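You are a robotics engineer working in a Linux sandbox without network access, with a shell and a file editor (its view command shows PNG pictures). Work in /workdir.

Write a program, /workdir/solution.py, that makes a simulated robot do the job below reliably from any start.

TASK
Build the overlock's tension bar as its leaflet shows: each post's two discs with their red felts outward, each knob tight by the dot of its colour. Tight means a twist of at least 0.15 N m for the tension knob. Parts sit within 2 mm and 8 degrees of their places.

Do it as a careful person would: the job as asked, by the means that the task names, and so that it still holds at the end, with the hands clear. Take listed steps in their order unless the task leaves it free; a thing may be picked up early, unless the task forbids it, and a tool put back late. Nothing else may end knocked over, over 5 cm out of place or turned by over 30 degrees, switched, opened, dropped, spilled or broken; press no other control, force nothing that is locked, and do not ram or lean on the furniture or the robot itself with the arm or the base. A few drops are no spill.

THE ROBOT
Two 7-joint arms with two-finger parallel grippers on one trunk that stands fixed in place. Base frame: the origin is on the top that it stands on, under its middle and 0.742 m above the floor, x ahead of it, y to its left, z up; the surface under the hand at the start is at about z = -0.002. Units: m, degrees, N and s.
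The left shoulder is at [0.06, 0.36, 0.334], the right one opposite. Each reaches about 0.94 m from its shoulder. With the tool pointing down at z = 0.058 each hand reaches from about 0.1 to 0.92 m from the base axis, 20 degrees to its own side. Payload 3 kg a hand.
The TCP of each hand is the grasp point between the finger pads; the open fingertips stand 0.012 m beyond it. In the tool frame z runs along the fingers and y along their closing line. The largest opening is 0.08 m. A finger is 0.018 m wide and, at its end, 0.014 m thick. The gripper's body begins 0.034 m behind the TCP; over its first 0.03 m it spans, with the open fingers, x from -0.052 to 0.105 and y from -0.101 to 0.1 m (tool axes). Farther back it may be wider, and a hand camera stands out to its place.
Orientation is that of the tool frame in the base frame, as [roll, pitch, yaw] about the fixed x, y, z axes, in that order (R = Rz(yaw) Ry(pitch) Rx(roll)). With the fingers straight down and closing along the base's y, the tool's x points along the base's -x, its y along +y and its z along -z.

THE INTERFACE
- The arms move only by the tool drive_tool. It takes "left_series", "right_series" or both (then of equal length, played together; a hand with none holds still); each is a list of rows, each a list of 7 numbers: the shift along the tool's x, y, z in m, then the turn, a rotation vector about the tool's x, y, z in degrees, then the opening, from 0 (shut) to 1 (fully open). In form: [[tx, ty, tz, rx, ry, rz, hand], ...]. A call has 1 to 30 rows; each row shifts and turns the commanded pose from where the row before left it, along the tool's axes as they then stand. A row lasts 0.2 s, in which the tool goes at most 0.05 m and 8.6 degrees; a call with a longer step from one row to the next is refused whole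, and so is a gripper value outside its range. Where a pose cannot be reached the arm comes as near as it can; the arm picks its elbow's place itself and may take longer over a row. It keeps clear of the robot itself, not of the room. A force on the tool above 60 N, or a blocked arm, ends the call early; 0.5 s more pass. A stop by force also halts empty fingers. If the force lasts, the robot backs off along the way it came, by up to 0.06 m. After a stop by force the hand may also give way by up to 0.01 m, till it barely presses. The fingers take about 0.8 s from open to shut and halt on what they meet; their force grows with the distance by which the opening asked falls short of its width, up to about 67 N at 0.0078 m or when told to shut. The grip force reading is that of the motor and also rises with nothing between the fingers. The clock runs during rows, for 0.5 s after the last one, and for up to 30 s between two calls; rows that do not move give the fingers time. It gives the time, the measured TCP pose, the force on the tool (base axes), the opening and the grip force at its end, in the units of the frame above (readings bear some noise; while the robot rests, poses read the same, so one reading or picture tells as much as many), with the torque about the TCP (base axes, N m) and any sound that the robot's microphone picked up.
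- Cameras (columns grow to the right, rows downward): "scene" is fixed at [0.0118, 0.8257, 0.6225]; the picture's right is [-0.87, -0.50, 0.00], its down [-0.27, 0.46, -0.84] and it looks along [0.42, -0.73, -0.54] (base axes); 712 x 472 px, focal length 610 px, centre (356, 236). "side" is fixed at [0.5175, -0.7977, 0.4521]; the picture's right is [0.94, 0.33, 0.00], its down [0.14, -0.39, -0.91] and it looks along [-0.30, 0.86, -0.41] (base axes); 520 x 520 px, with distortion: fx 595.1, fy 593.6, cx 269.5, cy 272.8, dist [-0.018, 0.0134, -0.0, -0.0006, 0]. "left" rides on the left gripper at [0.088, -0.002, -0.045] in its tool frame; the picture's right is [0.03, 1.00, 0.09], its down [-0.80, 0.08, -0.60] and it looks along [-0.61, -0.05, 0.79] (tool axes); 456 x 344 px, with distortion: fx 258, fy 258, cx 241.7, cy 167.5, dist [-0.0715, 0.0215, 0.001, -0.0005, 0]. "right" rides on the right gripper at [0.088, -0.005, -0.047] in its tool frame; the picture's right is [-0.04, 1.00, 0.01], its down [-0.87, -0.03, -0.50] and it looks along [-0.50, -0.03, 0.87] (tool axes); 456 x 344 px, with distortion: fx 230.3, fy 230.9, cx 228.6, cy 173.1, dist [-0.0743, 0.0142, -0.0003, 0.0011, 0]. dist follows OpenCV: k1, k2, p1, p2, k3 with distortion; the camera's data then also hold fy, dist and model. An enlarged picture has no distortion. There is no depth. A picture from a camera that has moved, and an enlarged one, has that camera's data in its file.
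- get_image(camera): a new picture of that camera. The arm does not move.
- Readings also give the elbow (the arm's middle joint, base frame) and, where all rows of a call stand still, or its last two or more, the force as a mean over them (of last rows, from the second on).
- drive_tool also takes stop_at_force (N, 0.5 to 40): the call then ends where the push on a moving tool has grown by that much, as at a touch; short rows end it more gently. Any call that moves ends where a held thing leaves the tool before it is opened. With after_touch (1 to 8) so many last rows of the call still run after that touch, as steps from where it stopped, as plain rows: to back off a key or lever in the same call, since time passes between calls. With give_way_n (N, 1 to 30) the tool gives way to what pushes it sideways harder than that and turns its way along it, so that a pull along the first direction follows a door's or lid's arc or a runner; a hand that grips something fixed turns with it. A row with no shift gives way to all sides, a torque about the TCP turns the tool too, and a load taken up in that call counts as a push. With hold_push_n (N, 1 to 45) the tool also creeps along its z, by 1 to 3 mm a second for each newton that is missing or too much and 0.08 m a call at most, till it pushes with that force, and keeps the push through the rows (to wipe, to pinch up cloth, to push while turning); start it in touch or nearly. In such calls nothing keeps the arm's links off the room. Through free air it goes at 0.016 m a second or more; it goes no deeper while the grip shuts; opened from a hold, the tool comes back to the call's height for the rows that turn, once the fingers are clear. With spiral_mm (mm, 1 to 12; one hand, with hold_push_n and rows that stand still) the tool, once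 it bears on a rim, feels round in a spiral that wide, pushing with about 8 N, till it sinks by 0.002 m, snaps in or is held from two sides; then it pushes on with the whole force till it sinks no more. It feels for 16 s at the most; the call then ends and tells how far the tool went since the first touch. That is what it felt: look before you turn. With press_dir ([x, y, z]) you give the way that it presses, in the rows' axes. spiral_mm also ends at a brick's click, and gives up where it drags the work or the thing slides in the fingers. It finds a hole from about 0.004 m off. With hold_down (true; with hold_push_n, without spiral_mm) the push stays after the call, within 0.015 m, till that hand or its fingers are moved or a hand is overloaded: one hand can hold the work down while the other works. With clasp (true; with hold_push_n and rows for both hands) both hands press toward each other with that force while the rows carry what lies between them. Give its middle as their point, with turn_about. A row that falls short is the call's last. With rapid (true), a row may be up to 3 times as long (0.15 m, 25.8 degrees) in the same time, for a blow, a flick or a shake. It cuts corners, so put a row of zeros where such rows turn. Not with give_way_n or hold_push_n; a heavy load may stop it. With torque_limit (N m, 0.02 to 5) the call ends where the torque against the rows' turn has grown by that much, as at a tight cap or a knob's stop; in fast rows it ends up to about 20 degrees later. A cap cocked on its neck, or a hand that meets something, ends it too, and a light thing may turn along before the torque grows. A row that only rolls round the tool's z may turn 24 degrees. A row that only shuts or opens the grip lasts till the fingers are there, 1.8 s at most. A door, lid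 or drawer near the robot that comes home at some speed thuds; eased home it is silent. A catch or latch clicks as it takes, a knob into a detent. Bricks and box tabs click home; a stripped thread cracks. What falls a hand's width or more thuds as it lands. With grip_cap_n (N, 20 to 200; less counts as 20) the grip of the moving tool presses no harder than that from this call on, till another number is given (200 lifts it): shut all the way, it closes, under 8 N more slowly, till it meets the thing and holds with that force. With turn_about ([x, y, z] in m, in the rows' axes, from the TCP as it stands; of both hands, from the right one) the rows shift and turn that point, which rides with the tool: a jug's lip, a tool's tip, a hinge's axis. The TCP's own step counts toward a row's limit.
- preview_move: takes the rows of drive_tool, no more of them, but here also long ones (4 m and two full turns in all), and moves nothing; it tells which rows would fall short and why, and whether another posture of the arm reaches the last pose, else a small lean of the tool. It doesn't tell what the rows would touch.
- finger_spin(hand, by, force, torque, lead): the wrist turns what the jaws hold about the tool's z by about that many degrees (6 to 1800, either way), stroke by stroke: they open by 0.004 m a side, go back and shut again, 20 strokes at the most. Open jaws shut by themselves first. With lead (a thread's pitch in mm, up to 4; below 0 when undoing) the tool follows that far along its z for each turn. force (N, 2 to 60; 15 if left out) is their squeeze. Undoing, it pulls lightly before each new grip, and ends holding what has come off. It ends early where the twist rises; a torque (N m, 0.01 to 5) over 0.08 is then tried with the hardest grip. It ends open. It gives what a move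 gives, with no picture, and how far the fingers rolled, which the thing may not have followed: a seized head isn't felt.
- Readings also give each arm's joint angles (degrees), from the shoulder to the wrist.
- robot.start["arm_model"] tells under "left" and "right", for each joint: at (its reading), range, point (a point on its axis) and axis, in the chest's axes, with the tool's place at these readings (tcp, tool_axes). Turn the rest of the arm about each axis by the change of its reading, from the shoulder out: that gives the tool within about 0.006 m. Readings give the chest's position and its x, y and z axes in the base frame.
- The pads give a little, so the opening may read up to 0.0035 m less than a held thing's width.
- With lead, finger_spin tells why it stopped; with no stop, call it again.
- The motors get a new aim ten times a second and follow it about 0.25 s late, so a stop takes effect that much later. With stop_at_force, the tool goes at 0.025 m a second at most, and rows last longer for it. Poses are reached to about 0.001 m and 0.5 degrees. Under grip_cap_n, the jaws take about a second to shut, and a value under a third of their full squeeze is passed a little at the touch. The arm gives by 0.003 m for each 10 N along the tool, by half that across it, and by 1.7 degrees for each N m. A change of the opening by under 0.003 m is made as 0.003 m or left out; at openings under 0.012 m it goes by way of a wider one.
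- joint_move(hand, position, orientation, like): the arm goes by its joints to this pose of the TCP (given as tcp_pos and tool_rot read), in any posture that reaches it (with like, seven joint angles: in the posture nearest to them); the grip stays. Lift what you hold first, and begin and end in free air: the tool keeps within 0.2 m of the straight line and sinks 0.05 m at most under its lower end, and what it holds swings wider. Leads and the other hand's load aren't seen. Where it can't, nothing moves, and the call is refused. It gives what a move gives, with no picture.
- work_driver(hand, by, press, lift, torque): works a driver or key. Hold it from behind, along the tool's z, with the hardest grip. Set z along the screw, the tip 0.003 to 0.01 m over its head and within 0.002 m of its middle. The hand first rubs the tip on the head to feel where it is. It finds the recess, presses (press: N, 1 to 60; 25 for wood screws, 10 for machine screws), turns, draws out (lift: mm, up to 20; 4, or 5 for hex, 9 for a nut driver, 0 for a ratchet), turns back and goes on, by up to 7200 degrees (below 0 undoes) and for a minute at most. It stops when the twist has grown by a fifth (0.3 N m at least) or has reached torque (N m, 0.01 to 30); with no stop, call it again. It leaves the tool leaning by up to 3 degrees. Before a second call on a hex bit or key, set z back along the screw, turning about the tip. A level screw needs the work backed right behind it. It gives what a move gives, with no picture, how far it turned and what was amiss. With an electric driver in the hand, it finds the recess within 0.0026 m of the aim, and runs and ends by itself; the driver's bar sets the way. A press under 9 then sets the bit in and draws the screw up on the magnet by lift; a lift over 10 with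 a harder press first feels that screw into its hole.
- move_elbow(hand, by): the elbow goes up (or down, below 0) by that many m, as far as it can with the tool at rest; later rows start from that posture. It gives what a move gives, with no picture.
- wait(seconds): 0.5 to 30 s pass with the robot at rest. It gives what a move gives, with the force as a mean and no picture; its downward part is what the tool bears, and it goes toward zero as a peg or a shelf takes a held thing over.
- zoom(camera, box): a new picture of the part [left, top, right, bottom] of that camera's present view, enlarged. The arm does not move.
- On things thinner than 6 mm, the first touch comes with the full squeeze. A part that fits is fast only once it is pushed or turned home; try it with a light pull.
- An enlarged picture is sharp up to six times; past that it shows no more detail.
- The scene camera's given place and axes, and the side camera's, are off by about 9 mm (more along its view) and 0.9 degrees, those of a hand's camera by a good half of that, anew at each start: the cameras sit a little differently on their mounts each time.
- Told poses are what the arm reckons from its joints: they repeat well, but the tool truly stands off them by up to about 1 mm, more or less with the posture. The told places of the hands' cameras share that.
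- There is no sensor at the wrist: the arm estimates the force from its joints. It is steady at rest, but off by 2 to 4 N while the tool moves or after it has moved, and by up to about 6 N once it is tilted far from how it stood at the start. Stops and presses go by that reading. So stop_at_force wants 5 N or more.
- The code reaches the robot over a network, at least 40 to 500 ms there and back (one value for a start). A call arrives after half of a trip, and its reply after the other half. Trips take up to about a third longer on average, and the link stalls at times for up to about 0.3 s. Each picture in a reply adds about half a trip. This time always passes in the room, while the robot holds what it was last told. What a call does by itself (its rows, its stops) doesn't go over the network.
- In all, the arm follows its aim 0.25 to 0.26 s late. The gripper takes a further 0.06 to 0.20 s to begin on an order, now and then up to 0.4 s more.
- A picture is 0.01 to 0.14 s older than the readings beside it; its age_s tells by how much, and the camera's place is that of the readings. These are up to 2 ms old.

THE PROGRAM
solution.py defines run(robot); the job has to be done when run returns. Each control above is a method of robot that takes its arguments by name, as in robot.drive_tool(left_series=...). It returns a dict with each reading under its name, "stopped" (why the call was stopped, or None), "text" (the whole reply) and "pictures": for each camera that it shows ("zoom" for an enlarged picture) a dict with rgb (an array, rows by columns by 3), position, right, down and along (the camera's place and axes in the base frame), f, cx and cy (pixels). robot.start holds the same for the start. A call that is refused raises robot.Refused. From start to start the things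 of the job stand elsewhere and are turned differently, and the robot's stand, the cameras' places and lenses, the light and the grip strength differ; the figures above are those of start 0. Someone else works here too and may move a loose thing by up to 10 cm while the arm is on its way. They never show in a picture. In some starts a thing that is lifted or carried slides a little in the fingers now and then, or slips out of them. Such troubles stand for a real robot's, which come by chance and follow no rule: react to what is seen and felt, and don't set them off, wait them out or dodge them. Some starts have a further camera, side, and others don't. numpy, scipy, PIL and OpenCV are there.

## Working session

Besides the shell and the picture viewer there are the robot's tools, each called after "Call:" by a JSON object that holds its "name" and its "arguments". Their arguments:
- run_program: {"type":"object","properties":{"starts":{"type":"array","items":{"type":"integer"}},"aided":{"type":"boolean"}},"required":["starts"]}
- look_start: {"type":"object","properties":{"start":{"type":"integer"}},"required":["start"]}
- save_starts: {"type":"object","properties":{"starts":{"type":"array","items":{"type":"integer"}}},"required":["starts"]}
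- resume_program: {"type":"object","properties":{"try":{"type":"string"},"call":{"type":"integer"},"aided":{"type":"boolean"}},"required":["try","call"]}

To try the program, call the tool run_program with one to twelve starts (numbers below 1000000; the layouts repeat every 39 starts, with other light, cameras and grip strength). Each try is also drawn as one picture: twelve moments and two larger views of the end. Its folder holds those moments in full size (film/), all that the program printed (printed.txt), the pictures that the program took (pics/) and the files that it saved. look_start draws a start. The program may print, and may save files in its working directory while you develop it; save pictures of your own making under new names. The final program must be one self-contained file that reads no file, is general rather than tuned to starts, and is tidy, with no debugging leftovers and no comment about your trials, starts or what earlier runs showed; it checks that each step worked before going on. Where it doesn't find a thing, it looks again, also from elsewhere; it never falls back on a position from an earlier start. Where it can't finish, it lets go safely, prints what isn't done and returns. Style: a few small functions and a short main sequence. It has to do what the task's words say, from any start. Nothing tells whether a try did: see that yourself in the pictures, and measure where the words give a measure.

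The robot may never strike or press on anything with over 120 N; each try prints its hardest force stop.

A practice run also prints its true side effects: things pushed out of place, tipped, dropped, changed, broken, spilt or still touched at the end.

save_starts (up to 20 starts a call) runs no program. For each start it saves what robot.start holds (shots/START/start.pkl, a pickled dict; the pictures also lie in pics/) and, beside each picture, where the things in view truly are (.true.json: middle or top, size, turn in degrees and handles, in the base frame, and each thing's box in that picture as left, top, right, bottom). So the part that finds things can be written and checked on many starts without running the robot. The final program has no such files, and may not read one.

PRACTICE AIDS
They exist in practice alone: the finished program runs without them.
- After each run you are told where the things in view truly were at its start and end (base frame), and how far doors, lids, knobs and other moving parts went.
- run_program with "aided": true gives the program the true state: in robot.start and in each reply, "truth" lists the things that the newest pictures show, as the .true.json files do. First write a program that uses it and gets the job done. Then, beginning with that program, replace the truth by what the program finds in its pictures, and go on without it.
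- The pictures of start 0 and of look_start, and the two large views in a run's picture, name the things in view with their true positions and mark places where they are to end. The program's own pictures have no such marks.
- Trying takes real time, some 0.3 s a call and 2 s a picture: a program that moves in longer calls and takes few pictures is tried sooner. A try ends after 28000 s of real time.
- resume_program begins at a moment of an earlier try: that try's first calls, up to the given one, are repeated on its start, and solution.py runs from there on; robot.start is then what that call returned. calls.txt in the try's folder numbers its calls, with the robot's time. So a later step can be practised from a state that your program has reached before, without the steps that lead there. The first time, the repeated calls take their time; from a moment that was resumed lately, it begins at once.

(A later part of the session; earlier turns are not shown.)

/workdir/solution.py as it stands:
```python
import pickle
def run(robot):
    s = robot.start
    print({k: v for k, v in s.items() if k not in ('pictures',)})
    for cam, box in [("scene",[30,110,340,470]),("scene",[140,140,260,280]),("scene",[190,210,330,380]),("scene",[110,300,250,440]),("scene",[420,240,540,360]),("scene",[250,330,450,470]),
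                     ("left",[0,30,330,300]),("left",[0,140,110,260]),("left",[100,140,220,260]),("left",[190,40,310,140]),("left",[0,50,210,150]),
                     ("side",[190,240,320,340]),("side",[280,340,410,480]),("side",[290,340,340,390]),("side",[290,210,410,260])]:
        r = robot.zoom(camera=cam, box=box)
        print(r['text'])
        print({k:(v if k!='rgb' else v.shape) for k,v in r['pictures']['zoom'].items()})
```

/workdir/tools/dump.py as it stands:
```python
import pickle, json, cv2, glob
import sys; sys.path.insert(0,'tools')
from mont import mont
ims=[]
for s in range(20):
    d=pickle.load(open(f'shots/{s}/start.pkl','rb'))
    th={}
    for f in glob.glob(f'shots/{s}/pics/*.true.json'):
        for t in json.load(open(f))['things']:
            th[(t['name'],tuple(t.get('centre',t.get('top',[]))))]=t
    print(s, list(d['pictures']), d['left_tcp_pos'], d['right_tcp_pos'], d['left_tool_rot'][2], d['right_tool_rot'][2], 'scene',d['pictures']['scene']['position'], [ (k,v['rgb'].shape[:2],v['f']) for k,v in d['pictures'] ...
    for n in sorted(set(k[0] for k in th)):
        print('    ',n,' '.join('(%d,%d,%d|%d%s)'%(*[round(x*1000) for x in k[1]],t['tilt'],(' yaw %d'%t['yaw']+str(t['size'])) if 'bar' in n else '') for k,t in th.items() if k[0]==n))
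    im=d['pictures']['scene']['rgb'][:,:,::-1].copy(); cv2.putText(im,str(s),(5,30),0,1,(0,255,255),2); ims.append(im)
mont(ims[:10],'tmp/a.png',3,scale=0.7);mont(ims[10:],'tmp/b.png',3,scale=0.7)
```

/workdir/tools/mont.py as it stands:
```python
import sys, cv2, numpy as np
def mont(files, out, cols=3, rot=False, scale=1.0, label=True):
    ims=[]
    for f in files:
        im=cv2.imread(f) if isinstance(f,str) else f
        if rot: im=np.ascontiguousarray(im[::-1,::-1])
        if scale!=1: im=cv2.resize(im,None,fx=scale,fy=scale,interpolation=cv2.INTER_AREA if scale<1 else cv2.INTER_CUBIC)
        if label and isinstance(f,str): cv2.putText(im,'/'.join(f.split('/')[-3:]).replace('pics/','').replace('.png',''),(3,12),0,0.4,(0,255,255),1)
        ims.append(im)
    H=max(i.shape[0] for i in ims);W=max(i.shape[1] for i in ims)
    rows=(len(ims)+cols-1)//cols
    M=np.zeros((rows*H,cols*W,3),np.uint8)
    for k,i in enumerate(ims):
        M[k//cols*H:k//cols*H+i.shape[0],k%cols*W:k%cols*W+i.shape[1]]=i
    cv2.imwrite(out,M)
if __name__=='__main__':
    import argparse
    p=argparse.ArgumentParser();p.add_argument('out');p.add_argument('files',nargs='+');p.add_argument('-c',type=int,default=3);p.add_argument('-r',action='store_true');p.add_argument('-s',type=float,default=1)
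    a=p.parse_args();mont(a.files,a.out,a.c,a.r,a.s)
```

View /workdir/tmp/a.png

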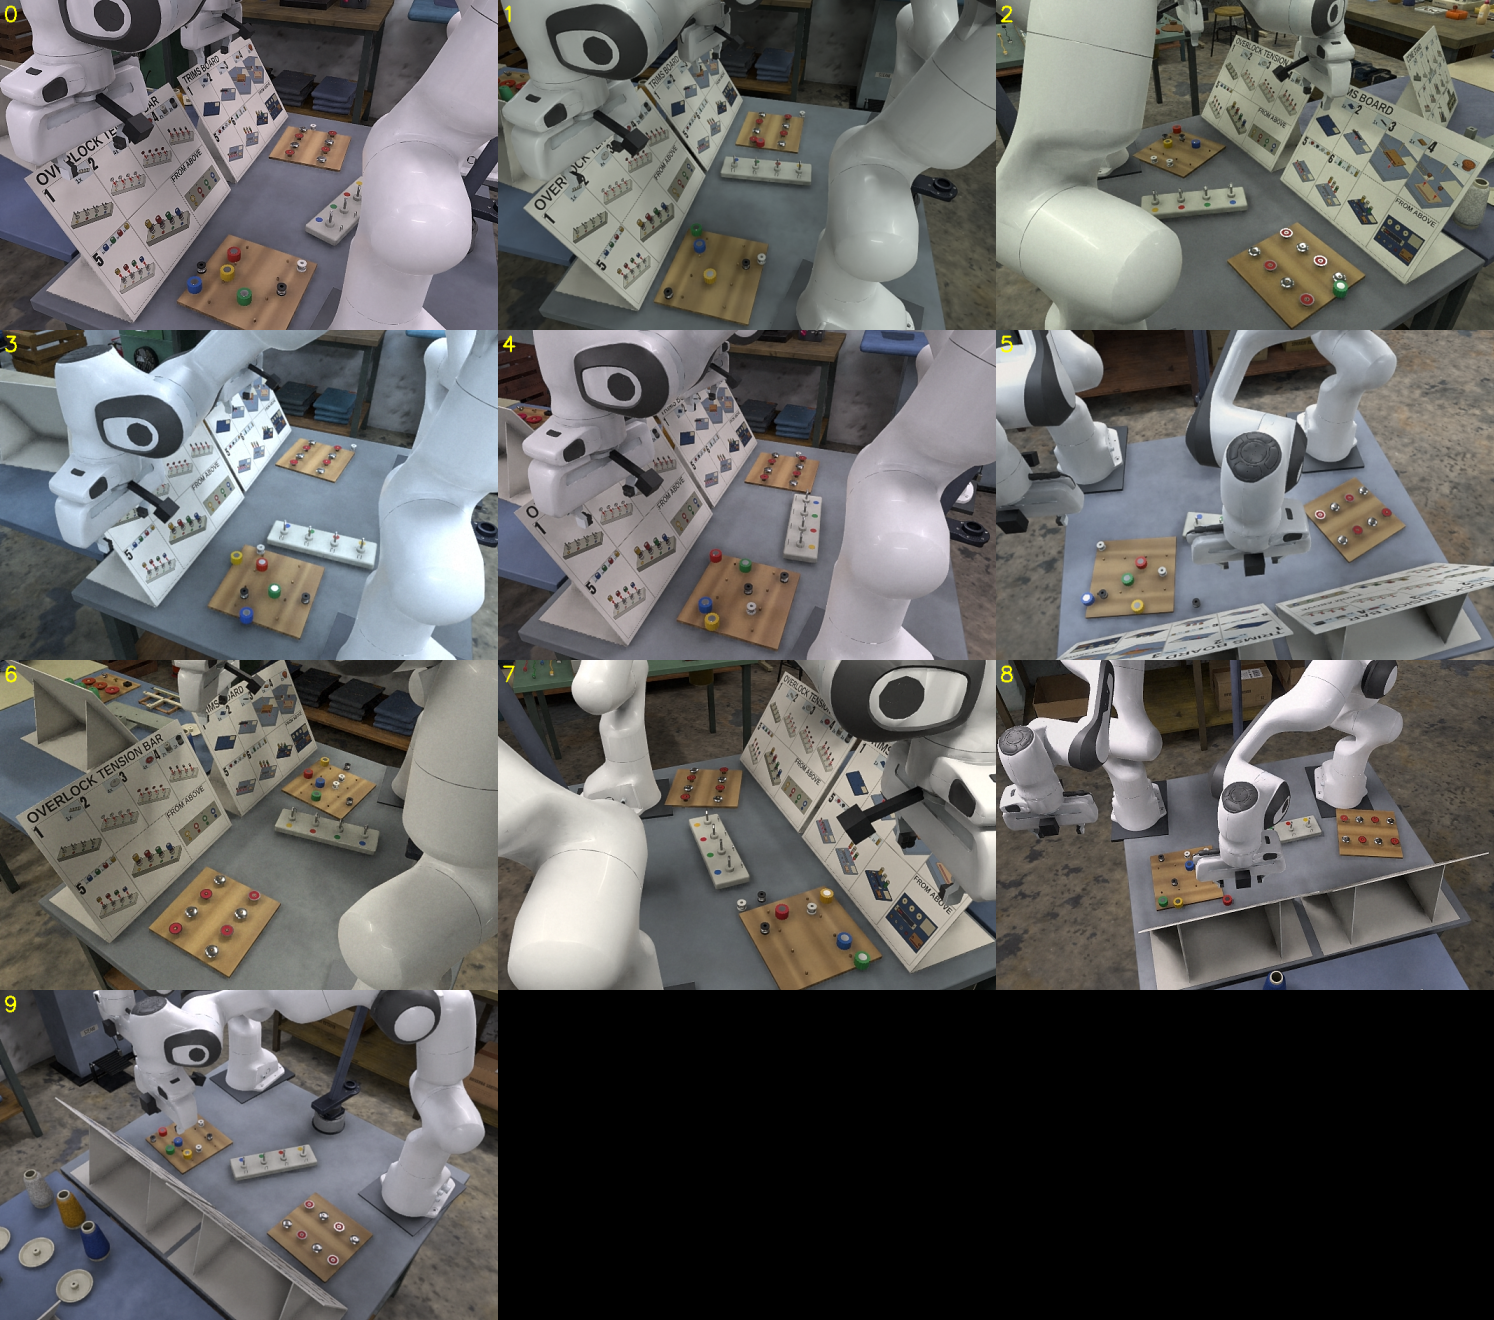

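View /workdir/tmp/b.png

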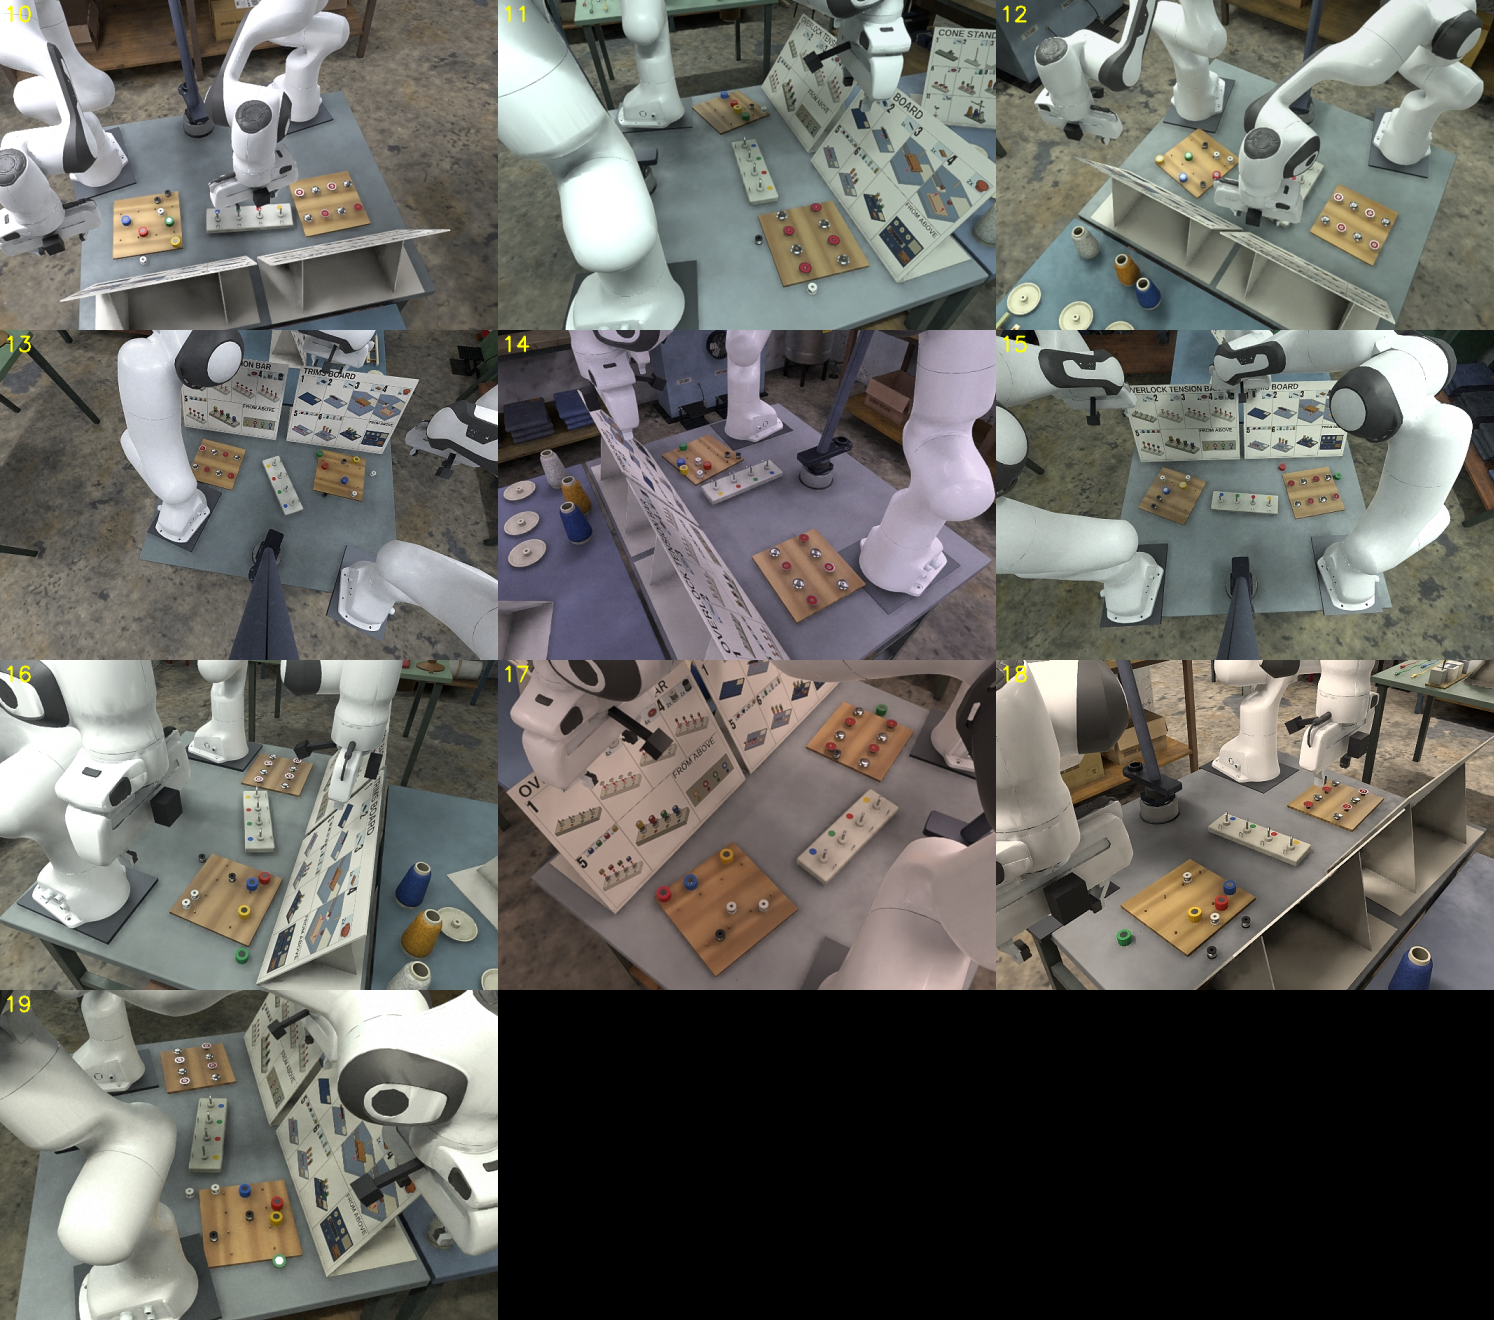

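```bash
cd /workdir; cat > tools/dump2.py <<'EOF'
import pickle, json, cv2, glob, numpy as np
from scipy.spatial.transform import Rotation as Ro
import sys; sys.path.insert(0,'tools')
from mont import mont
np.set_printoptions(precision=3,suppress=True,linewidth=200)
ims=[]
for s in range(20):
    d=pickle.load(open(f'shots/{s}/start.pkl','rb'))
    for h in ('left','right'):
        R=Ro.from_euler('xyz',d[h+'_tool_rot'],degrees=True).as_matrix(); p=np.array(d[h+'_tcp_pos']); c=d['pictures'][h]
        print(s,h[0],R.T@(c['position']-p),R.T@c['right'],R.T@c['along'],c['f'],c['cx'],c['cy'],d[h+'_joint angles'], d['arm_model'][h]['point'][0], d['chest position'][2])
    ims.append(f'shots/{s}/pics/000_left.png')
print(c.keys(), d.keys())
print(d['arm_model'])
mont(ims,'tmp/a.png',5,scale=0.65)
EOF
python3 tools/dump2.py; cat shots/19/pics/000_scene.true.json | head -c 600
```

```text
0 l [ 0.088 -0.002 -0.045] [0.029 0.996 0.088] [-0.605 -0.052  0.795] 258.0 241.7 167.5 [-18.4, -20.5, 0.7, 143.6, 0.3, 56.9, -17.9] [0.06, 0.36, 0.0] 0.334
0 r [ 0.089 -0.006 -0.048] [-0.044  0.999  0.012] [-0.495 -0.033  0.868] 230.3 228.6 173.1 [30.2, 19.5, 3.3, 97.2, -1.2, 63.5, 33.9] [0.06, -0.36, 0.0] 0.334
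1 l [ 0.087 -0.    -0.049] [-0.029  0.994 -0.102] [-0.623  0.062  0.779] 288.3 240.2 175.0 [-16.4, -22.4, 0.9, 142.6, 0.4, 59.9, -15.7] [0.06, 0.36, 0.0] 0.334
1 r [ 0.096  0.004 -0.049] [-0.042  0.999  0.035] [-0.547 -0.053  0.835] 271.6 227.8 163.9 [30.1, 13.4, 3.9, 109.1, -1.0, 57.5, 34.5] [0.06, -0.36, 0.0] 0.334
2 l [ 0.09  -0.006 -0.042] [0.067 0.996 0.067] [-0.622 -0.011  0.783] 274.8 219.4 178.3 [-20.1, -39.7, 0.7, 160.1, 0.5, 59.6, -19.8] [0.06, 0.36, 0.0] 0.3339
2 r [ 0.09  -0.001 -0.044] [ 0.1    0.995 -0.008] [-0.499  0.057  0.865] 250.3 226.8 168.9 [41.2, 23.7, -1.9, 98.4, 1.0, 57.8, 39.1] [0.06, -0.36, 0.0] 0.3339
3 l [ 0.091  0.002 -0.043] [ 0.006  0.998 -0.063] [-0.577  0.055  0.815] 292.2 221.1 167.0 [-13.5, -10.4, 1.8, 143.9, 0.4, 46.5, -12.1] [0.06, 0.36, 0.0] 0.3341
3 r [ 0.095  0.001 -0.049] [0.008 0.997 0.08 ] [-0.525 -0.064  0.849] 249.7 226.1 174.6 [30.1, 8.7, 4.2, 116.4, -0.8, 54.9, 34.7] [0.06, -0.36, 0.0] 0.3341
4 l [ 0.089 -0.001 -0.045] [ 0.013  1.    -0.015] [-0.574  0.02   0.819] 270.5 221.2 174.1 [-15.5, -19.0, 1.2, 149.7, 0.6, 49.2, -14.7] [0.06, 0.36, 0.0] 0.3341
4 r [ 0.091 -0.006 -0.047] [-0.016  0.999  0.052] [-0.601 -0.051  0.797] 296.0 222.5 172.6 [31.6, 20.0, 3.5, 101.7, -1.4, 58.3, 35.7] [0.06, -0.36, 0.0] 0.3341
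5 l [ 0.083 -0.001 -0.043] [-0.049  0.994 -0.094] [-0.558  0.051  0.829] 274.0 239.2 170.4 [70.0, 13.8, -39.0, 119.1, 11.1, 50.7, 24.8] [0.06, 0.36, 0.0] 0.334
5 r [ 0.086 -0.002 -0.047] [0.038 0.998 0.059] [-0.592 -0.025  0.806] 258.4 228.4 179.5 [0.6, -25.0, 4.0, 152.4, 2.1, 52.6, 2.9] [0.06, -0.36, 0.0] 0.334
6 l [ 0.093 -0.001 -0.045] [-0.114  0.994 -0.   ] [-0.55  -0.063  0.833] 291.6 216.4 176.2 [37.2, 8.2, 1.5, 108.7, -0.3, 63.1, 38.8] [0.06, 0.36, 0.0] 0.334
6 r [ 0.091  0.002 -0.049] [ 0.09   0.996 -0.018] [-0.592  0.068  0.803] 253.8 231.2 166.9 [-35.3, -31.5, 1.3, 151.9, 0.8, 59.6, -34.7] [0.06, -0.36, 0.0] 0.334
7 l [ 0.086 -0.    -0.048] [-0.065  0.996 -0.061] [-0.61   0.009  0.792] 238.8 228.2 171.2 [22.4, 16.2, 5.5, 105.1, -1.7, 58.8, 28.6] [0.06, 0.36, 0.0] 0.334
7 r [ 0.093  0.002 -0.045] [ 0.067  0.997 -0.033] [-0.593  0.066  0.803] 283.3 237.1 168.5 [-7.5, -32.8, -0.3, 148.2, -0.2, 64.7, -7.6] [0.06, -0.36, 0.0] 0.334
8 l [ 0.093  0.003 -0.047] [-0.035  0.998  0.054] [-0.586 -0.064  0.808] 249.5 233.9 161.7 [38.2, 21.6, 3.3, 97.3, -1.4, 61.1, 41.9] [0.06, 0.36, 0.0] 0.3339
8 r [ 0.09   0.003 -0.048] [ 0.012  0.999 -0.048] [-0.526  0.047  0.849] 258.2 223.3 179.0 [-22.7, -35.7, 0.7, 154.1, 0.4, 61.5, -22.3] [0.06, -0.36, 0.0] 0.3339
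9 l [ 0.086  0.001 -0.046] [-0.046  0.995 -0.089] [-0.555  0.049  0.83 ] 276.3 216.2 172.2 [36.2, 17.1, 3.2, 98.8, -1.1, 64.1, 39.7] [0.06, 0.36, 0.0] 0.334
9 r [ 0.087 -0.003 -0.045] [0.02  0.998 0.057] [-0.505 -0.039  0.862] 285.7 234.6 172.3 [-8.3, -22.6, 0.9, 148.5, 0.4, 54.1, -7.7] [0.06, -0.36, 0.0] 0.334
10 l [ 0.09   0.007 -0.048] [-0.024  0.999 -0.041] [-0.584  0.02   0.811] 229.9 224.1 177.3 [33.4, 12.0, 4.6, 110.2, -1.1, 57.9, 38.5] [0.06, 0.36, 0.0] 0.334
10 r [ 0.092 -0.006 -0.044] [-0.024  0.998 -0.066] [-0.603  0.038  0.797] 268.4 219.7 173.6 [-12.5, -17.3, 0.7, 146.2, 0.3, 51.1, -12.0] [0.06, -0.36, 0.0] 0.334
11 l [ 0.089  0.004 -0.048] [0.053 0.998 0.03 ] [-0.555  0.005  0.832] 250.9 222.8 177.7 [1.8, 2.3, 0.6, 119.8, 0.0, 57.8, 2.4] [0.06, 0.36, 0.0] 0.3339
11 r [ 0.096  0.001 -0.048] [0.045 0.998 0.045] [-0.551 -0.013  0.834] 275.7 235.3 172.8 [17.8, -11.3, 6.5, 130.1, 1.6, 61.0, 23.4] [0.06, -0.36, 0.0] 0.3339
12 l [ 0.085 -0.002 -0.043] [-0.041  0.999 -0.004] [-0.602 -0.022  0.798] 275.6 225.8 174.6 [34.9, 19.7, 1.7, 103.9, -0.7, 56.4, 36.8] [0.06, 0.36, 0.0] 0.334
12 r [ 0.092 -0.003 -0.047] [0.023 0.997 0.074] [-0.583 -0.047  0.811] 275.2 219.2 169.8 [-19.7, -15.9, 1.9, 143.2, 0.7, 52.7, -18.2] [0.06, -0.36, 0.0] 0.334
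13 l [ 0.086  0.004 -0.044] [0.07  0.997 0.044] [-0.532  0.     0.847] 267.0 229.4 169.3 [25.7, 18.6, 3.2, 98.7, -1.1, 62.8, 29.2] [0.06, 0.36, 0.0] 0.334
13 r [ 0.088 -0.002 -0.043] [0.009 0.999 0.038] [-0.566 -0.026  0.824] 241.7 237.3 169.5 [-0.4, -29.0, 4.6, 156.1, 2.9, 52.8, 2.0] [0.06, -0.36, 0.0] 0.334
14 l [ 0.084  0.006 -0.046] [-0.002  0.999 -0.045] [-0.628  0.034  0.777] 260.0 236.5 168.1 [37.9, 14.7, 4.3, 98.9, -1.2, 66.5, 42.5] [0.06, 0.36, 0.0] 0.334
14 r [ 0.087 -0.002 -0.048] [-0.045  0.999 -0.032] [-0.593 -0.001  0.805] 241.6 223.6 166.6 [-30.4, -30.3, 3.0, 160.6, 2.1, 49.7, -29.2] [0.06, -0.36, 0.0] 0.334
15 l [ 0.085  0.004 -0.047] [0.085 0.996 0.01 ] [-0.616  0.045  0.787] 269.0 226.7 175.5 [-6.7, -8.7, 1.1, 138.8, 0.2, 49.9, -5.7] [0.06, 0.36, 0.0] 0.3341
15 r [ 0.093 -0.    -0.046] [-0.012  0.999  0.049] [-0.536 -0.047  0.843] 287.7 214.3 169.7 [26.6, 22.8, 4.5, 100.8, -2.1, 56.6, 31.8] [0.06, -0.36, 0.0] 0.3341
16 l [ 0.091  0.003 -0.043] [-0.109  0.994 -0.015] [-0.534 -0.046  0.844] 272.7 232.2 167.4 [-4.6, 37.4, 59.8, 96.0, -34.6, 67.2, 64.2] [0.06, 0.36, 0.0] 0.3341
16 r [ 0.092  0.004 -0.044] [ 0.045  0.998 -0.041] [-0.506  0.058  0.861] 264.5 231.9 166.3 [4.5, -59.2, -14.4, 163.3, -12.7, 75.5, 0.3] [0.06, -0.36, 0.0] 0.3341
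17 l [ 0.084  0.004 -0.044] [ 0.026  0.999 -0.032] [-0.593  0.041  0.804] 252.2 223.0 171.2 [1.2, -16.7, 5.1, 134.8, 1.7, 61.8, 5.3] [0.06, 0.36, 0.0] 0.3339
17 r [ 0.085 -0.001 -0.047] [0.061 0.998 0.027] [-0.57   0.012  0.821] 258.3 236.1 174.8 [15.5, 10.7, 3.8, 112.9, -0.9, 56.4, 19.8] [0.06, -0.36, 0.0] 0.3339
18 l [ 0.093  0.005 -0.047] [ 0.031  0.998 -0.059] [-0.502  0.066  0.862] 219.1 231.2 171.1 [28.8, 1.4, 8.6, 125.9, -0.3, 52.8, 37.6] [0.06, 0.36, 0.0] 0.3339
18 r [ 0.091 -0.003 -0.043] [ 0.049  0.999 -0.004] [-0.537  0.029  0.843] 226.6 230.9 180.3 [-23.3, -19.1, 0.9, 144.5, 0.4, 54.6, -22.6] [0.06, -0.36, 0.0] 0.3339
19 l [ 0.087  0.004 -0.043] [0.03  0.998 0.051] [-0.511 -0.028  0.859] 279.3 231.7 169.4 [39.9, 13.2, 6.6, 110.8, -1.8, 56.1, 47.3] [0.06, 0.36, 0.0] 0.334
19 r [ 0.086  0.001 -0.047] [-0.048  0.998 -0.037] [-0.599  0.001  0.801] 243.3 230.5 169.0 [-26.2, -25.9, 0.7, 143.1, 0.3, 62.8, -25.7] [0.06, -0.36, 0.0] 0.334
dict_keys(['position', 'right', 'down', 'along', 'f', 'cx', 'cy', 'fy', 'dist', 'model', 'age_s', 'rgb']) dict_keys(['stopped', 'text', 't', 'left_tcp_pos', 'left_tool_rot', 'left_wrist_force', 'left_wrist_torque', 'left_finger_gap', 'left_gripper_force', 'left_joint angles', 'left_elbow', 'right_tcp_pos', 'right_tool_rot', 'right_wrist_force', 'right_wrist_torque', 'right_finger_gap', 'right_gripper_force', 'right_joint angles', 'right_elbow', 'chest position', 'chest axes', 'pictures', 'arm_model'])
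{'left': {'at': [39.91, 13.17, 6.59, 110.8, -1.8, 56.11, 47.33], 'range': [[-164.0, 164.0], [-99.0, 99.0], [-164.0, 164.0], [6.0, 174.0], [-164.0, 164.0], [-33.0, 179.0], [-209.0, 119.0]], 'point': [[0.06, 0.36, 0.0], [0.06, 0.36, 0.0], [0.1152, 0.3138, 0.3077], [0.1704, 0.2553, 0.289], [0.4195, -0.0111, 0.1435], [0.4195, -0.0111, 0.1435], [0.4791, -0.0759, 0.0365]], 'axis': [[0.0, 0.0, -1.0], [0.6416, 0.7671, 0.0], [-0.1748, 0.1462, -0.9737], [0.7231, 0.6903, -0.0262], [-0.5626, 0.6105, 0.5574], [0.7353, 0.6777, -0.0001], [-0.0001, 0.0002, 1.0]], 'slides': [False, False, False, False, False, False, False], 'tcp': [0.4791, -0.0759, -0.0635], 'tool_axes': [[-1.0, 0.0, -0.0001], [0.0, 1.0, -0.0002], [0.0001, -0.0002, -1.0]]}, 'right': {'at': [-26.19, -25.94, 0.67, 143.1, 0.33, 62.83, -25.72], 'range': [[-164.0, 164.0], [-99.0, 99.0], [-164.0, 164.0], [6.0, 174.0], [-164.0, 164.0], [-33.0, 179.0], [-209.0, 119.0]], 'point': [[0.06, -0.36, 0.0], [0.06, -0.36, 0.0], [-0.064, -0.299, 0.2842], [0.003, -0.3309, 0.3203], [0.3449, -0.4951, 0.2184], [0.3449, -0.4951, 0.2184], [0.4242, -0.5333, 0.1114]], 'axis': [[0.0, 0.0, 1.0], [0.4413, 0.8974, 0.0], [-0.3925, 0.193, 0.8993], [0.4318, 0.902, -0.0051], [0.8015, -0.3863, -0.4564], [0.4342, 0.9008, 0.0], [0.0002, 0.0, -1.0]], 'slides': [False, False, False, False, False, False, False], 'tcp': [0.4242, -0.5334, 0.0114], 'tool_axes': [[-1.0, 0.0002, -0.0002], [0.0002, 1.0, 0.0], [0.0002, 0.0, -1.0]]}}
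{"time_s": 0.0, "things": [{"name": "tension bar", "centre": [0.25, 0.023, 0.021], "size": [0.256, 0.078, 0.06], "yaw": 71.0, "tilt": 0, "foot_top_z": [-0.009, 0.051], "box": [269, 149, 325, 261]}, {"name": "tension disc", "centre": [0.24, 0.398, 0.01], "size": [0.027, 0.027, 0.004], "yaw": -77.0, "tilt": 0, "foot_top_z": [0.008, 0.012], "box": [248, 83, 260, 91]}, {"name": "tension disc", "centre": [0.33, 0.393, 0.01], "size": [0.027, 0.027, 0.004], "yaw": 73.0, "tilt": 180, "foot_top_z": [0.008, 0.012], "box": [289, 76, 301, 84]}, {"name": "needle spring", "centre": [0.271, -0.256, 0.007], "
```

View /workdir/tmp/a.png

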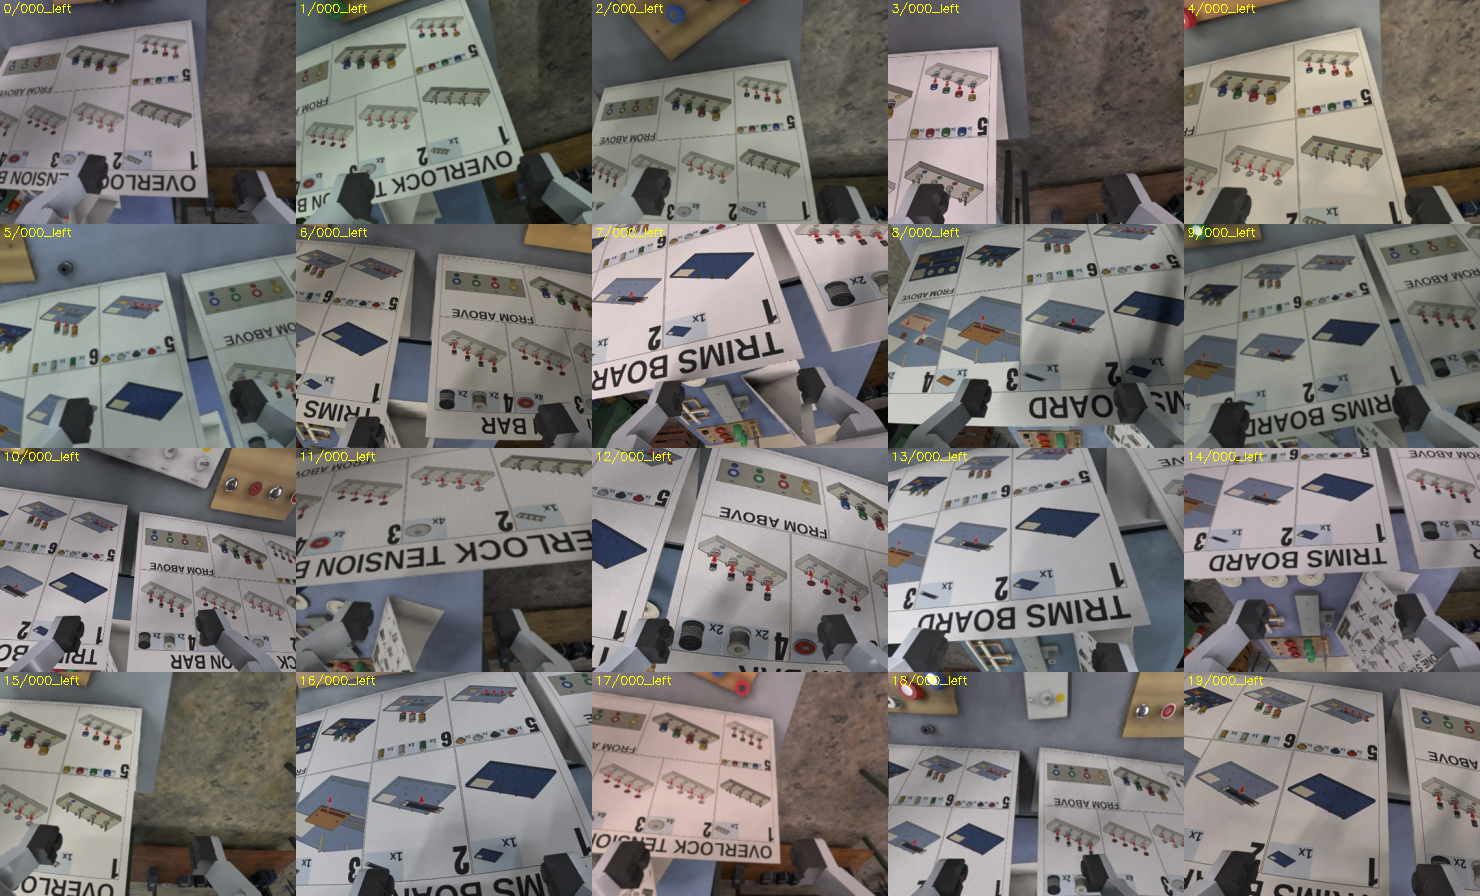

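Call:
{"name": "save_starts", "arguments": {"starts": [39,78,117,58,97,47,86,41,80]}}

```text
shots/39: start.pkl, pics/000_scene.true.json, pics/000_right.true.json, pics/000_left.true.json, pics/000_side.true.json
shots/78: start.pkl, pics/000_scene.true.json, pics/000_right.true.json, pics/000_left.true.json, pics/000_side.true.json
shots/117: start.pkl, pics/000_scene.true.json, pics/000_right.true.json, pics/000_left.true.json, pics/000_side.true.json
shots/58: start.pkl, pics/000_scene.true.json, pics/000_right.true.json, pics/000_left.true.json, pics/000_side.true.json
shots/97: start.pkl, pics/000_scene.true.json, pics/000_right.true.json, pics/000_left.true.json, pics/000_side.true.json
shots/47: start.pkl, pics/000_scene.true.json, pics/000_right.true.json, pics/000_left.true.json, pics/000_side.true.json
shots/86: start.pkl, pics/000_scene.true.json, pics/000_right.true.json, pics/000_left.true.json, pics/000_side.true.json
shots/41: start.pkl, pics/000_scene.true.json, pics/000_right.true.json, pics/000_left.true.json, pics/000_side.true.json
shots/80: start.pkl, pics/000_scene.true.json, pics/000_right.true.json, pics/000_left.true.json, pics/000_side.true.json
```

```bash
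cd /workdir; sed -e 's/for s in range(20)/for s in [0,39,78,117,19,58,97,8,47,86,2,41,80]/' tools/dump.py > tmp/d.py; python3 tmp/d.py | cut -c1-200
cat > lib0.py <<'EOF'
import pickle, time
import numpy as np
from scipy.spatial.transform import Rotation as Ro
np.set_printoptions(precision=4, suppress=True, linewidth=200)
def down(yaw, pitch=0):
    return (Ro.from_euler('z', yaw, degrees=True) * Ro.from_euler('xyz', [180, 0, 180], degrees=True) * Ro.from_euler('y', pitch, degrees=True))
class Arm:
    def __init__(s, robot, side):
        s.r, s.side = robot, side; s.take(robot.start)
    def take(s, r):
        s.last = r
        s.p = np.array(r[s.side + '_tcp_pos']); s.R = Ro.from_euler('xyz', r[s.side + '_tool_rot'], degrees=True)
        s.gap = r[s.side + '_finger_gap']; s.F = np.array(r[s.side + '_wrist_force']); s.q = r[s.side + '_joint angles']
        if not hasattr(s, 'g'): s.g = min(1, s.gap / 0.08)
        return r
    def rows(s, p, R, step=0.04, turn=8):
        d = np.array(p) - s.p; rv = (s.R.inv() * R).as_rotvec(degrees=True)
        n = max(1, int(np.ceil(max(np.linalg.norm(d) / step, np.linalg.norm(rv) / turn))))
        return [list((s.R * Ro.from_rotvec(rv * k / n, degrees=True)).inv().apply(d / n)) + list(rv / n) + [s.g] for k in range(n)]
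    def go(s, p, R=None, g=None, step=0.04, **kw):
        if g is not None: s.g = g
        R = s.R if R is None else R
        rows = s.rows(p, R, step)
        for i in range(0, len(rows), 30):
            t=time.time()
            r = s.take(s.r.drive_tool(**{s.side + '_series': rows[i:i + 30]}, **kw))
            if r['stopped']: break
        print(s.side, 't', r['t'], 'real %.1f'%(time.time()-t), 'to', np.array(p), 'err', (s.p - p) * 1000, (R.inv() * s.R).as_rotvec(degrees=True), 'F', s.F, 'gap', s.gap, s.q, r['stopped'], list(r['pictures']))
        return r
EOF
cat lib0.py > solution.py; cat >> solution.py <<'EOF'
def run(robot):
    L, R = Arm(robot,'left'), Arm(robot,'right')
    log=[]
    def pic(a):
        t=time.time(); r=robot.get_image(camera=a.side); print('pic',time.time()-t, list(r), r['text'][:300]); log.append((a.last,r))
    def zoom(a,X,size):
        c=log[-1][1]['pictures'].get(a.side) or zoom.c; zoom.c=c
        d=np.array(X)-c['position']; z=d@c['along']; u=c['cx']+c['f']*(d@c['right'])/z; v=c['cy']+c['f']*(d@c['down'])/z; h=size/z*c['f']/2
        try:
            r=robot.zoom(camera=a.side,box=[u-h*1.32,v-h,u+h*1.32,v+h]); log.append((a.last,r)); print('zoom',u,v,h,r['text'],{k:v for k,v in r['pictures']['zoom'].items() if k!='rgb'})
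        except robot.Refused as e: print('refused',e)
    r=L.go([0.35,0.35,0.3],down(0,25)); print(r['text']); pic(L)
    R.go([0.35,-0.2,0.3],down(0,25)); pic(R)
    R.go([0.30,0.0,0.25],down(0,25)); pic(R)
    R.go([0.26,0.0,0.12],down(0,0)); pic(R); zoom(R,[0.21,0,0.035],0.07)
    R.go([0.26,0.0,0.12],down(0,0))
    R.go([0.21,0.0,0.08],down(0,0),g=0.35); pic(R); zoom(R,[0.21,0,0.05],0.05);zoom(R,[0.21,0,0.08],0.04)
    R.go([0.21,0.0,0.08],down(90,0)); pic(R); zoom(R,[0.21,0,0.05],0.05)
    R.go([0.361,-0.185,0.08],down(0,0)); pic(R); zoom(R,[0.361,-0.185,0.017],0.03); zoom(R,[0.371,-0.237,0.017],0.03)
    R.go([0.361,-0.185,0.04],down(0,0),g=0.5); pic(R); zoom(R,[0.361,-0.185,0.017],0.03); zoom(R,[0.371,-0.237,0.017],0.03)
    print(robot.preview_move(right_series=R.rows([0.18,-0.33,0.04],down(0),step=1,turn=90))['text'])
    r=robot.preview_move(right_series=R.rows([0.22,-0.48,0.04],down(90),step=1,turn=90)); print(r)
    pickle.dump(log,open('log.pkl','wb'))
EOF
```

```text
0 ['scene', 'right', 'left', 'side'] [0.4615, 0.4878, 0.3111] [0.6052, -0.0041, 0.2991] -180.0 -180.0 scene [0.0118 0.8257 0.6225] [('scene', (472, 712), 610.2), ('right', (344, 456), 230.3), ('left',
     looper spring (227,255,14|0) (455,-312,6|0)
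     needle spring (391,360,14|0) (234,327,14|0)
     tension bar (214,26,28|0 yaw 81[0.256, 0.078, 0.06])
     tension disc (351,-134,17|0) (439,-117,17|180) (449,-168,17|0) (361,-185,17|180) (371,-237,17|0) (460,-219,17|180) (469,-270,17|0) (381,-287,17|180)
     tension knob (340,347,15|0) (356,299,15|0) (282,378,15|0)
39 ['scene', 'right', 'left', 'side'] [0.4281, 0.4322, 0.3518] [0.5644, 0.0044, 0.3202] -180.0 -180.0 scene [0.0271 0.7641 0.6777] [('scene', (472, 712), 562.4), ('right', (344, 456), 268.8), ('left',
     looper spring (227,255,14|0) (455,-312,6|0)
     needle spring (391,360,14|0) (234,327,14|0)
     tension bar (214,26,28|0 yaw 81[0.256, 0.078, 0.06])
     tension disc (351,-134,17|0) (439,-117,17|180) (449,-168,17|0) (361,-185,17|180) (371,-237,17|0) (460,-219,17|180) (469,-270,17|0) (381,-287,17|180)
     tension knob (340,347,15|0) (356,299,15|0) (282,378,15|0)
78 ['scene', 'right', 'left', 'side'] [0.3714, 0.3939, 0.2758] [0.5981, 0.04, 0.2886] 179.9 -180.0 scene [ 0.6827 -0.5723  0.705 ] [('scene', (472, 712), 513.2), ('right', (344, 456), 256.5), ('left',
     looper spring (227,255,14|0) (455,-312,6|0)
     needle spring (391,361,14|0) (234,327,14|0)
     tension bar (214,26,28|0 yaw 81[0.256, 0.078, 0.06])
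     tension disc (351,-134,17|0) (440,-117,17|180) (449,-168,17|0) (361,-185,17|180) (371,-237,17|0) (460,-219,17|180) (469,-270,17|0) (381,-287,17|180)
     tension knob (340,347,15|0) (356,299,15|0) (282,378,15|0)
117 ['scene', 'right', 'left', 'side'] [0.4094, 0.5657, 0.2747] [0.5595, 0.0109, 0.3509] -180.0 179.9 scene [0.9048 0.3358 0.8184] [('scene', (472, 712), 506.4), ('right', (344, 456), 267.3), ('left',
     looper spring (227,255,14|0) (455,-312,6|0)
     needle spring (391,360,14|0) (234,327,14|0)
     tension bar (214,26,28|0 yaw 81[0.256, 0.078, 0.06])
     tension disc (351,-134,17|0) (440,-117,17|180) (449,-168,17|0) (361,-185,17|180) (371,-237,17|0) (460,-219,17|180) (469,-270,17|0) (381,-287,17|180)
     tension knob (340,347,15|0) (356,299,15|0) (282,378,15|0)
19 ['scene', 'right', 'left', 'side'] [0.4793, -0.0759, 0.2705] [0.4242, -0.5334, 0.3455] -180.0 -180.0 scene [ 0.1115 -0.8015  0.8246] [('scene', (472, 712), 648.4), ('right', (344, 456), 243.3), ('l
     looper spring (219,-163,7|0) (161,-149,-1|0)
     needle spring (271,-256,7|0) (184,-283,7|0)
     tension bar (250,23,21|0 yaw 71[0.256, 0.078, 0.06])
     tension disc (240,398,10|0) (330,393,10|180) (326,340,10|0) (237,346,10|180) (233,294,10|0) (324,288,10|180) (321,236,10|0) (231,242,10|180)
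     tension knob (323,-281,8|0) (339,-244,8|0) (296,-377,5|22)
58 ['scene', 'right', 'left', 'side'] [0.4812, -0.0665, 0.2444] [0.4486, -0.4867, 0.27] 180.0 179.9 scene [ 0.9769 -0.1197  1.2442] [('scene', (472, 712), 648.4), ('right', (344, 456), 289.1), ('left'
     looper spring (219,-163,7|0) (161,-149,-1|0)
     needle spring (271,-256,7|0) (184,-283,7|0)
     tension bar (250,23,21|0 yaw 71[0.256, 0.078, 0.06])
     tension disc (240,398,10|0) (330,393,10|180) (327,340,10|0) (236,346,10|180) (233,294,10|0) (324,288,10|180) (321,236,10|0) (231,242,10|180)
     tension knob (323,-281,8|0) (339,-244,8|0) (296,-376,5|23)
97 ['scene', 'right', 'left', 'side'] [0.4851, -0.0108, 0.252] [0.3786, -0.5021, 0.2954] 180.0 -179.9 scene [-0.0575  0.0022  1.0936] [('scene', (472, 712), 648.4), ('right', (344, 456), 278.7), ('lef
     looper spring (219,-163,7|0) (161,-149,-1|0)
     needle spring (271,-256,7|0) (184,-283,7|0)
     tension bar (250,23,21|0 yaw 71[0.256, 0.078, 0.06])
     tension disc (240,398,10|0) (330,393,10|180) (327,340,10|0) (236,346,10|180) (233,294,10|0) (324,288,10|180) (321,236,10|0) (231,242,10|180)
     tension knob (323,-281,8|0) (339,-244,8|0) (296,-377,5|23)
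8 ['scene', 'right', 'left', 'side'] [0.5555, -0.0711, 0.2775] [0.3826, -0.4902, 0.3215] 180.0 -180.0 scene [ 1.1379 -0.1447  1.1519] [('scene', (472, 712), 648.4), ('right', (344, 456), 258.2), ('lef
     looper spring (263,-204,12|0) (258,-143,12|0)
     needle spring (264,-286,12|0) (361,-248,12|0)
     tension bar (211,110,27|0 yaw -82[0.256, 0.078, 0.06])
     tension disc (216,483,15|0) (303,465,15|180) (293,414,15|0) (205,432,15|180) (194,381,15|0) (282,363,15|180) (271,311,15|0) (183,330,15|180)
     tension knob (435,-240,14|0) (441,-97,6|0) (424,-284,14|0)
47 ['scene', 'right', 'left', 'side'] [0.5378, 0.0208, 0.3325] [0.428, -0.448, 0.2619] -180.0 180.0 scene [0.5101 1.0002 0.9944] [('scene', (472, 712), 648.4), ('right', (344, 456), 222.8), ('left', (
     looper spring (263,-204,12|0) (258,-143,12|0)
     needle spring (264,-286,12|0) (361,-248,12|0)
     tension bar (211,110,27|0 yaw -82[0.256, 0.078, 0.06])
     tension disc (216,483,15|0) (303,465,15|180) (293,414,15|0) (205,432,15|180) (194,381,15|0) (282,363,15|180) (271,311,15|0) (183,330,15|180)
     tension knob (435,-240,14|0) (441,-97,6|0) (424,-284,14|0)
86 ['scene', 'right', 'left', 'side'] [0.5339, -0.0302, 0.268] [0.3692, -0.4315, 0.2427] 180.0 -180.0 scene [0.4318 0.5379 0.9499] [('scene', (472, 712), 545.4), ('right', (344, 456), 281.8), ('left',
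     looper spring (263,-204,12|0) (258,-143,12|0)
     needle spring (264,-286,12|0) (361,-248,12|0)
     tension bar (211,110,27|0 yaw -82[0.256, 0.078, 0.06])
     tension disc (216,483,15|0) (303,465,15|180) (293,414,15|0) (205,432,15|180) (194,381,15|0) (282,363,15|180) (271,311,15|0) (183,330,15|180)
     tension knob (435,-240,14|0) (441,-97,6|0) (424,-284,14|0)
2 ['scene', 'right', 'left', 'side'] [0.3641, 0.4671, 0.2996] [0.5691, 0.0604, 0.2495] -180.0 179.8 scene [ 0.1236 -0.7112  0.6308] [('scene', (472, 712), 571.5), ('right', (344, 456), 250.3), ('left'
     looper spring (238,262,10|0) (198,292,10|0)
     needle spring (300,398,10|0) (249,416,10|0)
     tension bar (264,65,24|0 yaw -10[0.256, 0.078, 0.06])
     tension disc (347,-141,13|0) (432,-114,13|180) (449,-163,13|0) (363,-191,13|180) (379,-240,13|0) (465,-212,13|180) (481,-262,13|0) (396,-290,13|180)
     tension knob (251,369,11|0) (294,453,11|0) (468,-286,11|0)
41 ['scene', 'right', 'left', 'side'] [0.3641, 0.5298, 0.3216] [0.4851, 0.0099, 0.2619] -180.0 180.0 scene [0.8546 0.4567 0.7716] [('scene', (472, 712), 554.9), ('right', (344, 456), 260.3), ('left', 
     looper spring (238,262,10|0) (198,292,10|0)
     needle spring (300,398,10|0) (249,416,10|0)
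     tension bar (264,65,24|0 yaw -10[0.256, 0.078, 0.06])
     tension disc (347,-141,13|0) (432,-114,13|180) (449,-163,13|0) (363,-191,13|180) (379,-240,13|0) (465,-212,13|180) (481,-262,13|0) (396,-290,13|180)
     tension knob (251,369,11|0) (294,453,11|0) (468,-286,11|0)
80 ['scene', 'right', 'left', 'side'] [0.44, 0.5069, 0.2393] [0.6095, 0.117, 0.2513] -180.0 180.0 scene [ 0.7182 -0.399   0.8328] [('scene', (472, 712), 575.0), ('right', (344, 456), 285.3), ('left', 
     looper spring (238,262,10|0) (198,292,10|0)
     needle spring (300,398,10|0) (249,416,10|0)
     tension bar (264,65,24|0 yaw -10[0.256, 0.078, 0.06])
     tension disc (347,-141,13|0) (432,-114,13|180) (449,-163,13|0) (363,-191,13|180) (379,-240,13|0) (465,-212,13|180) (481,-262,13|0) (396,-290,13|180)
     tension knob (251,369,11|0) (294,453,11|0) (468,-286,11|0)
```

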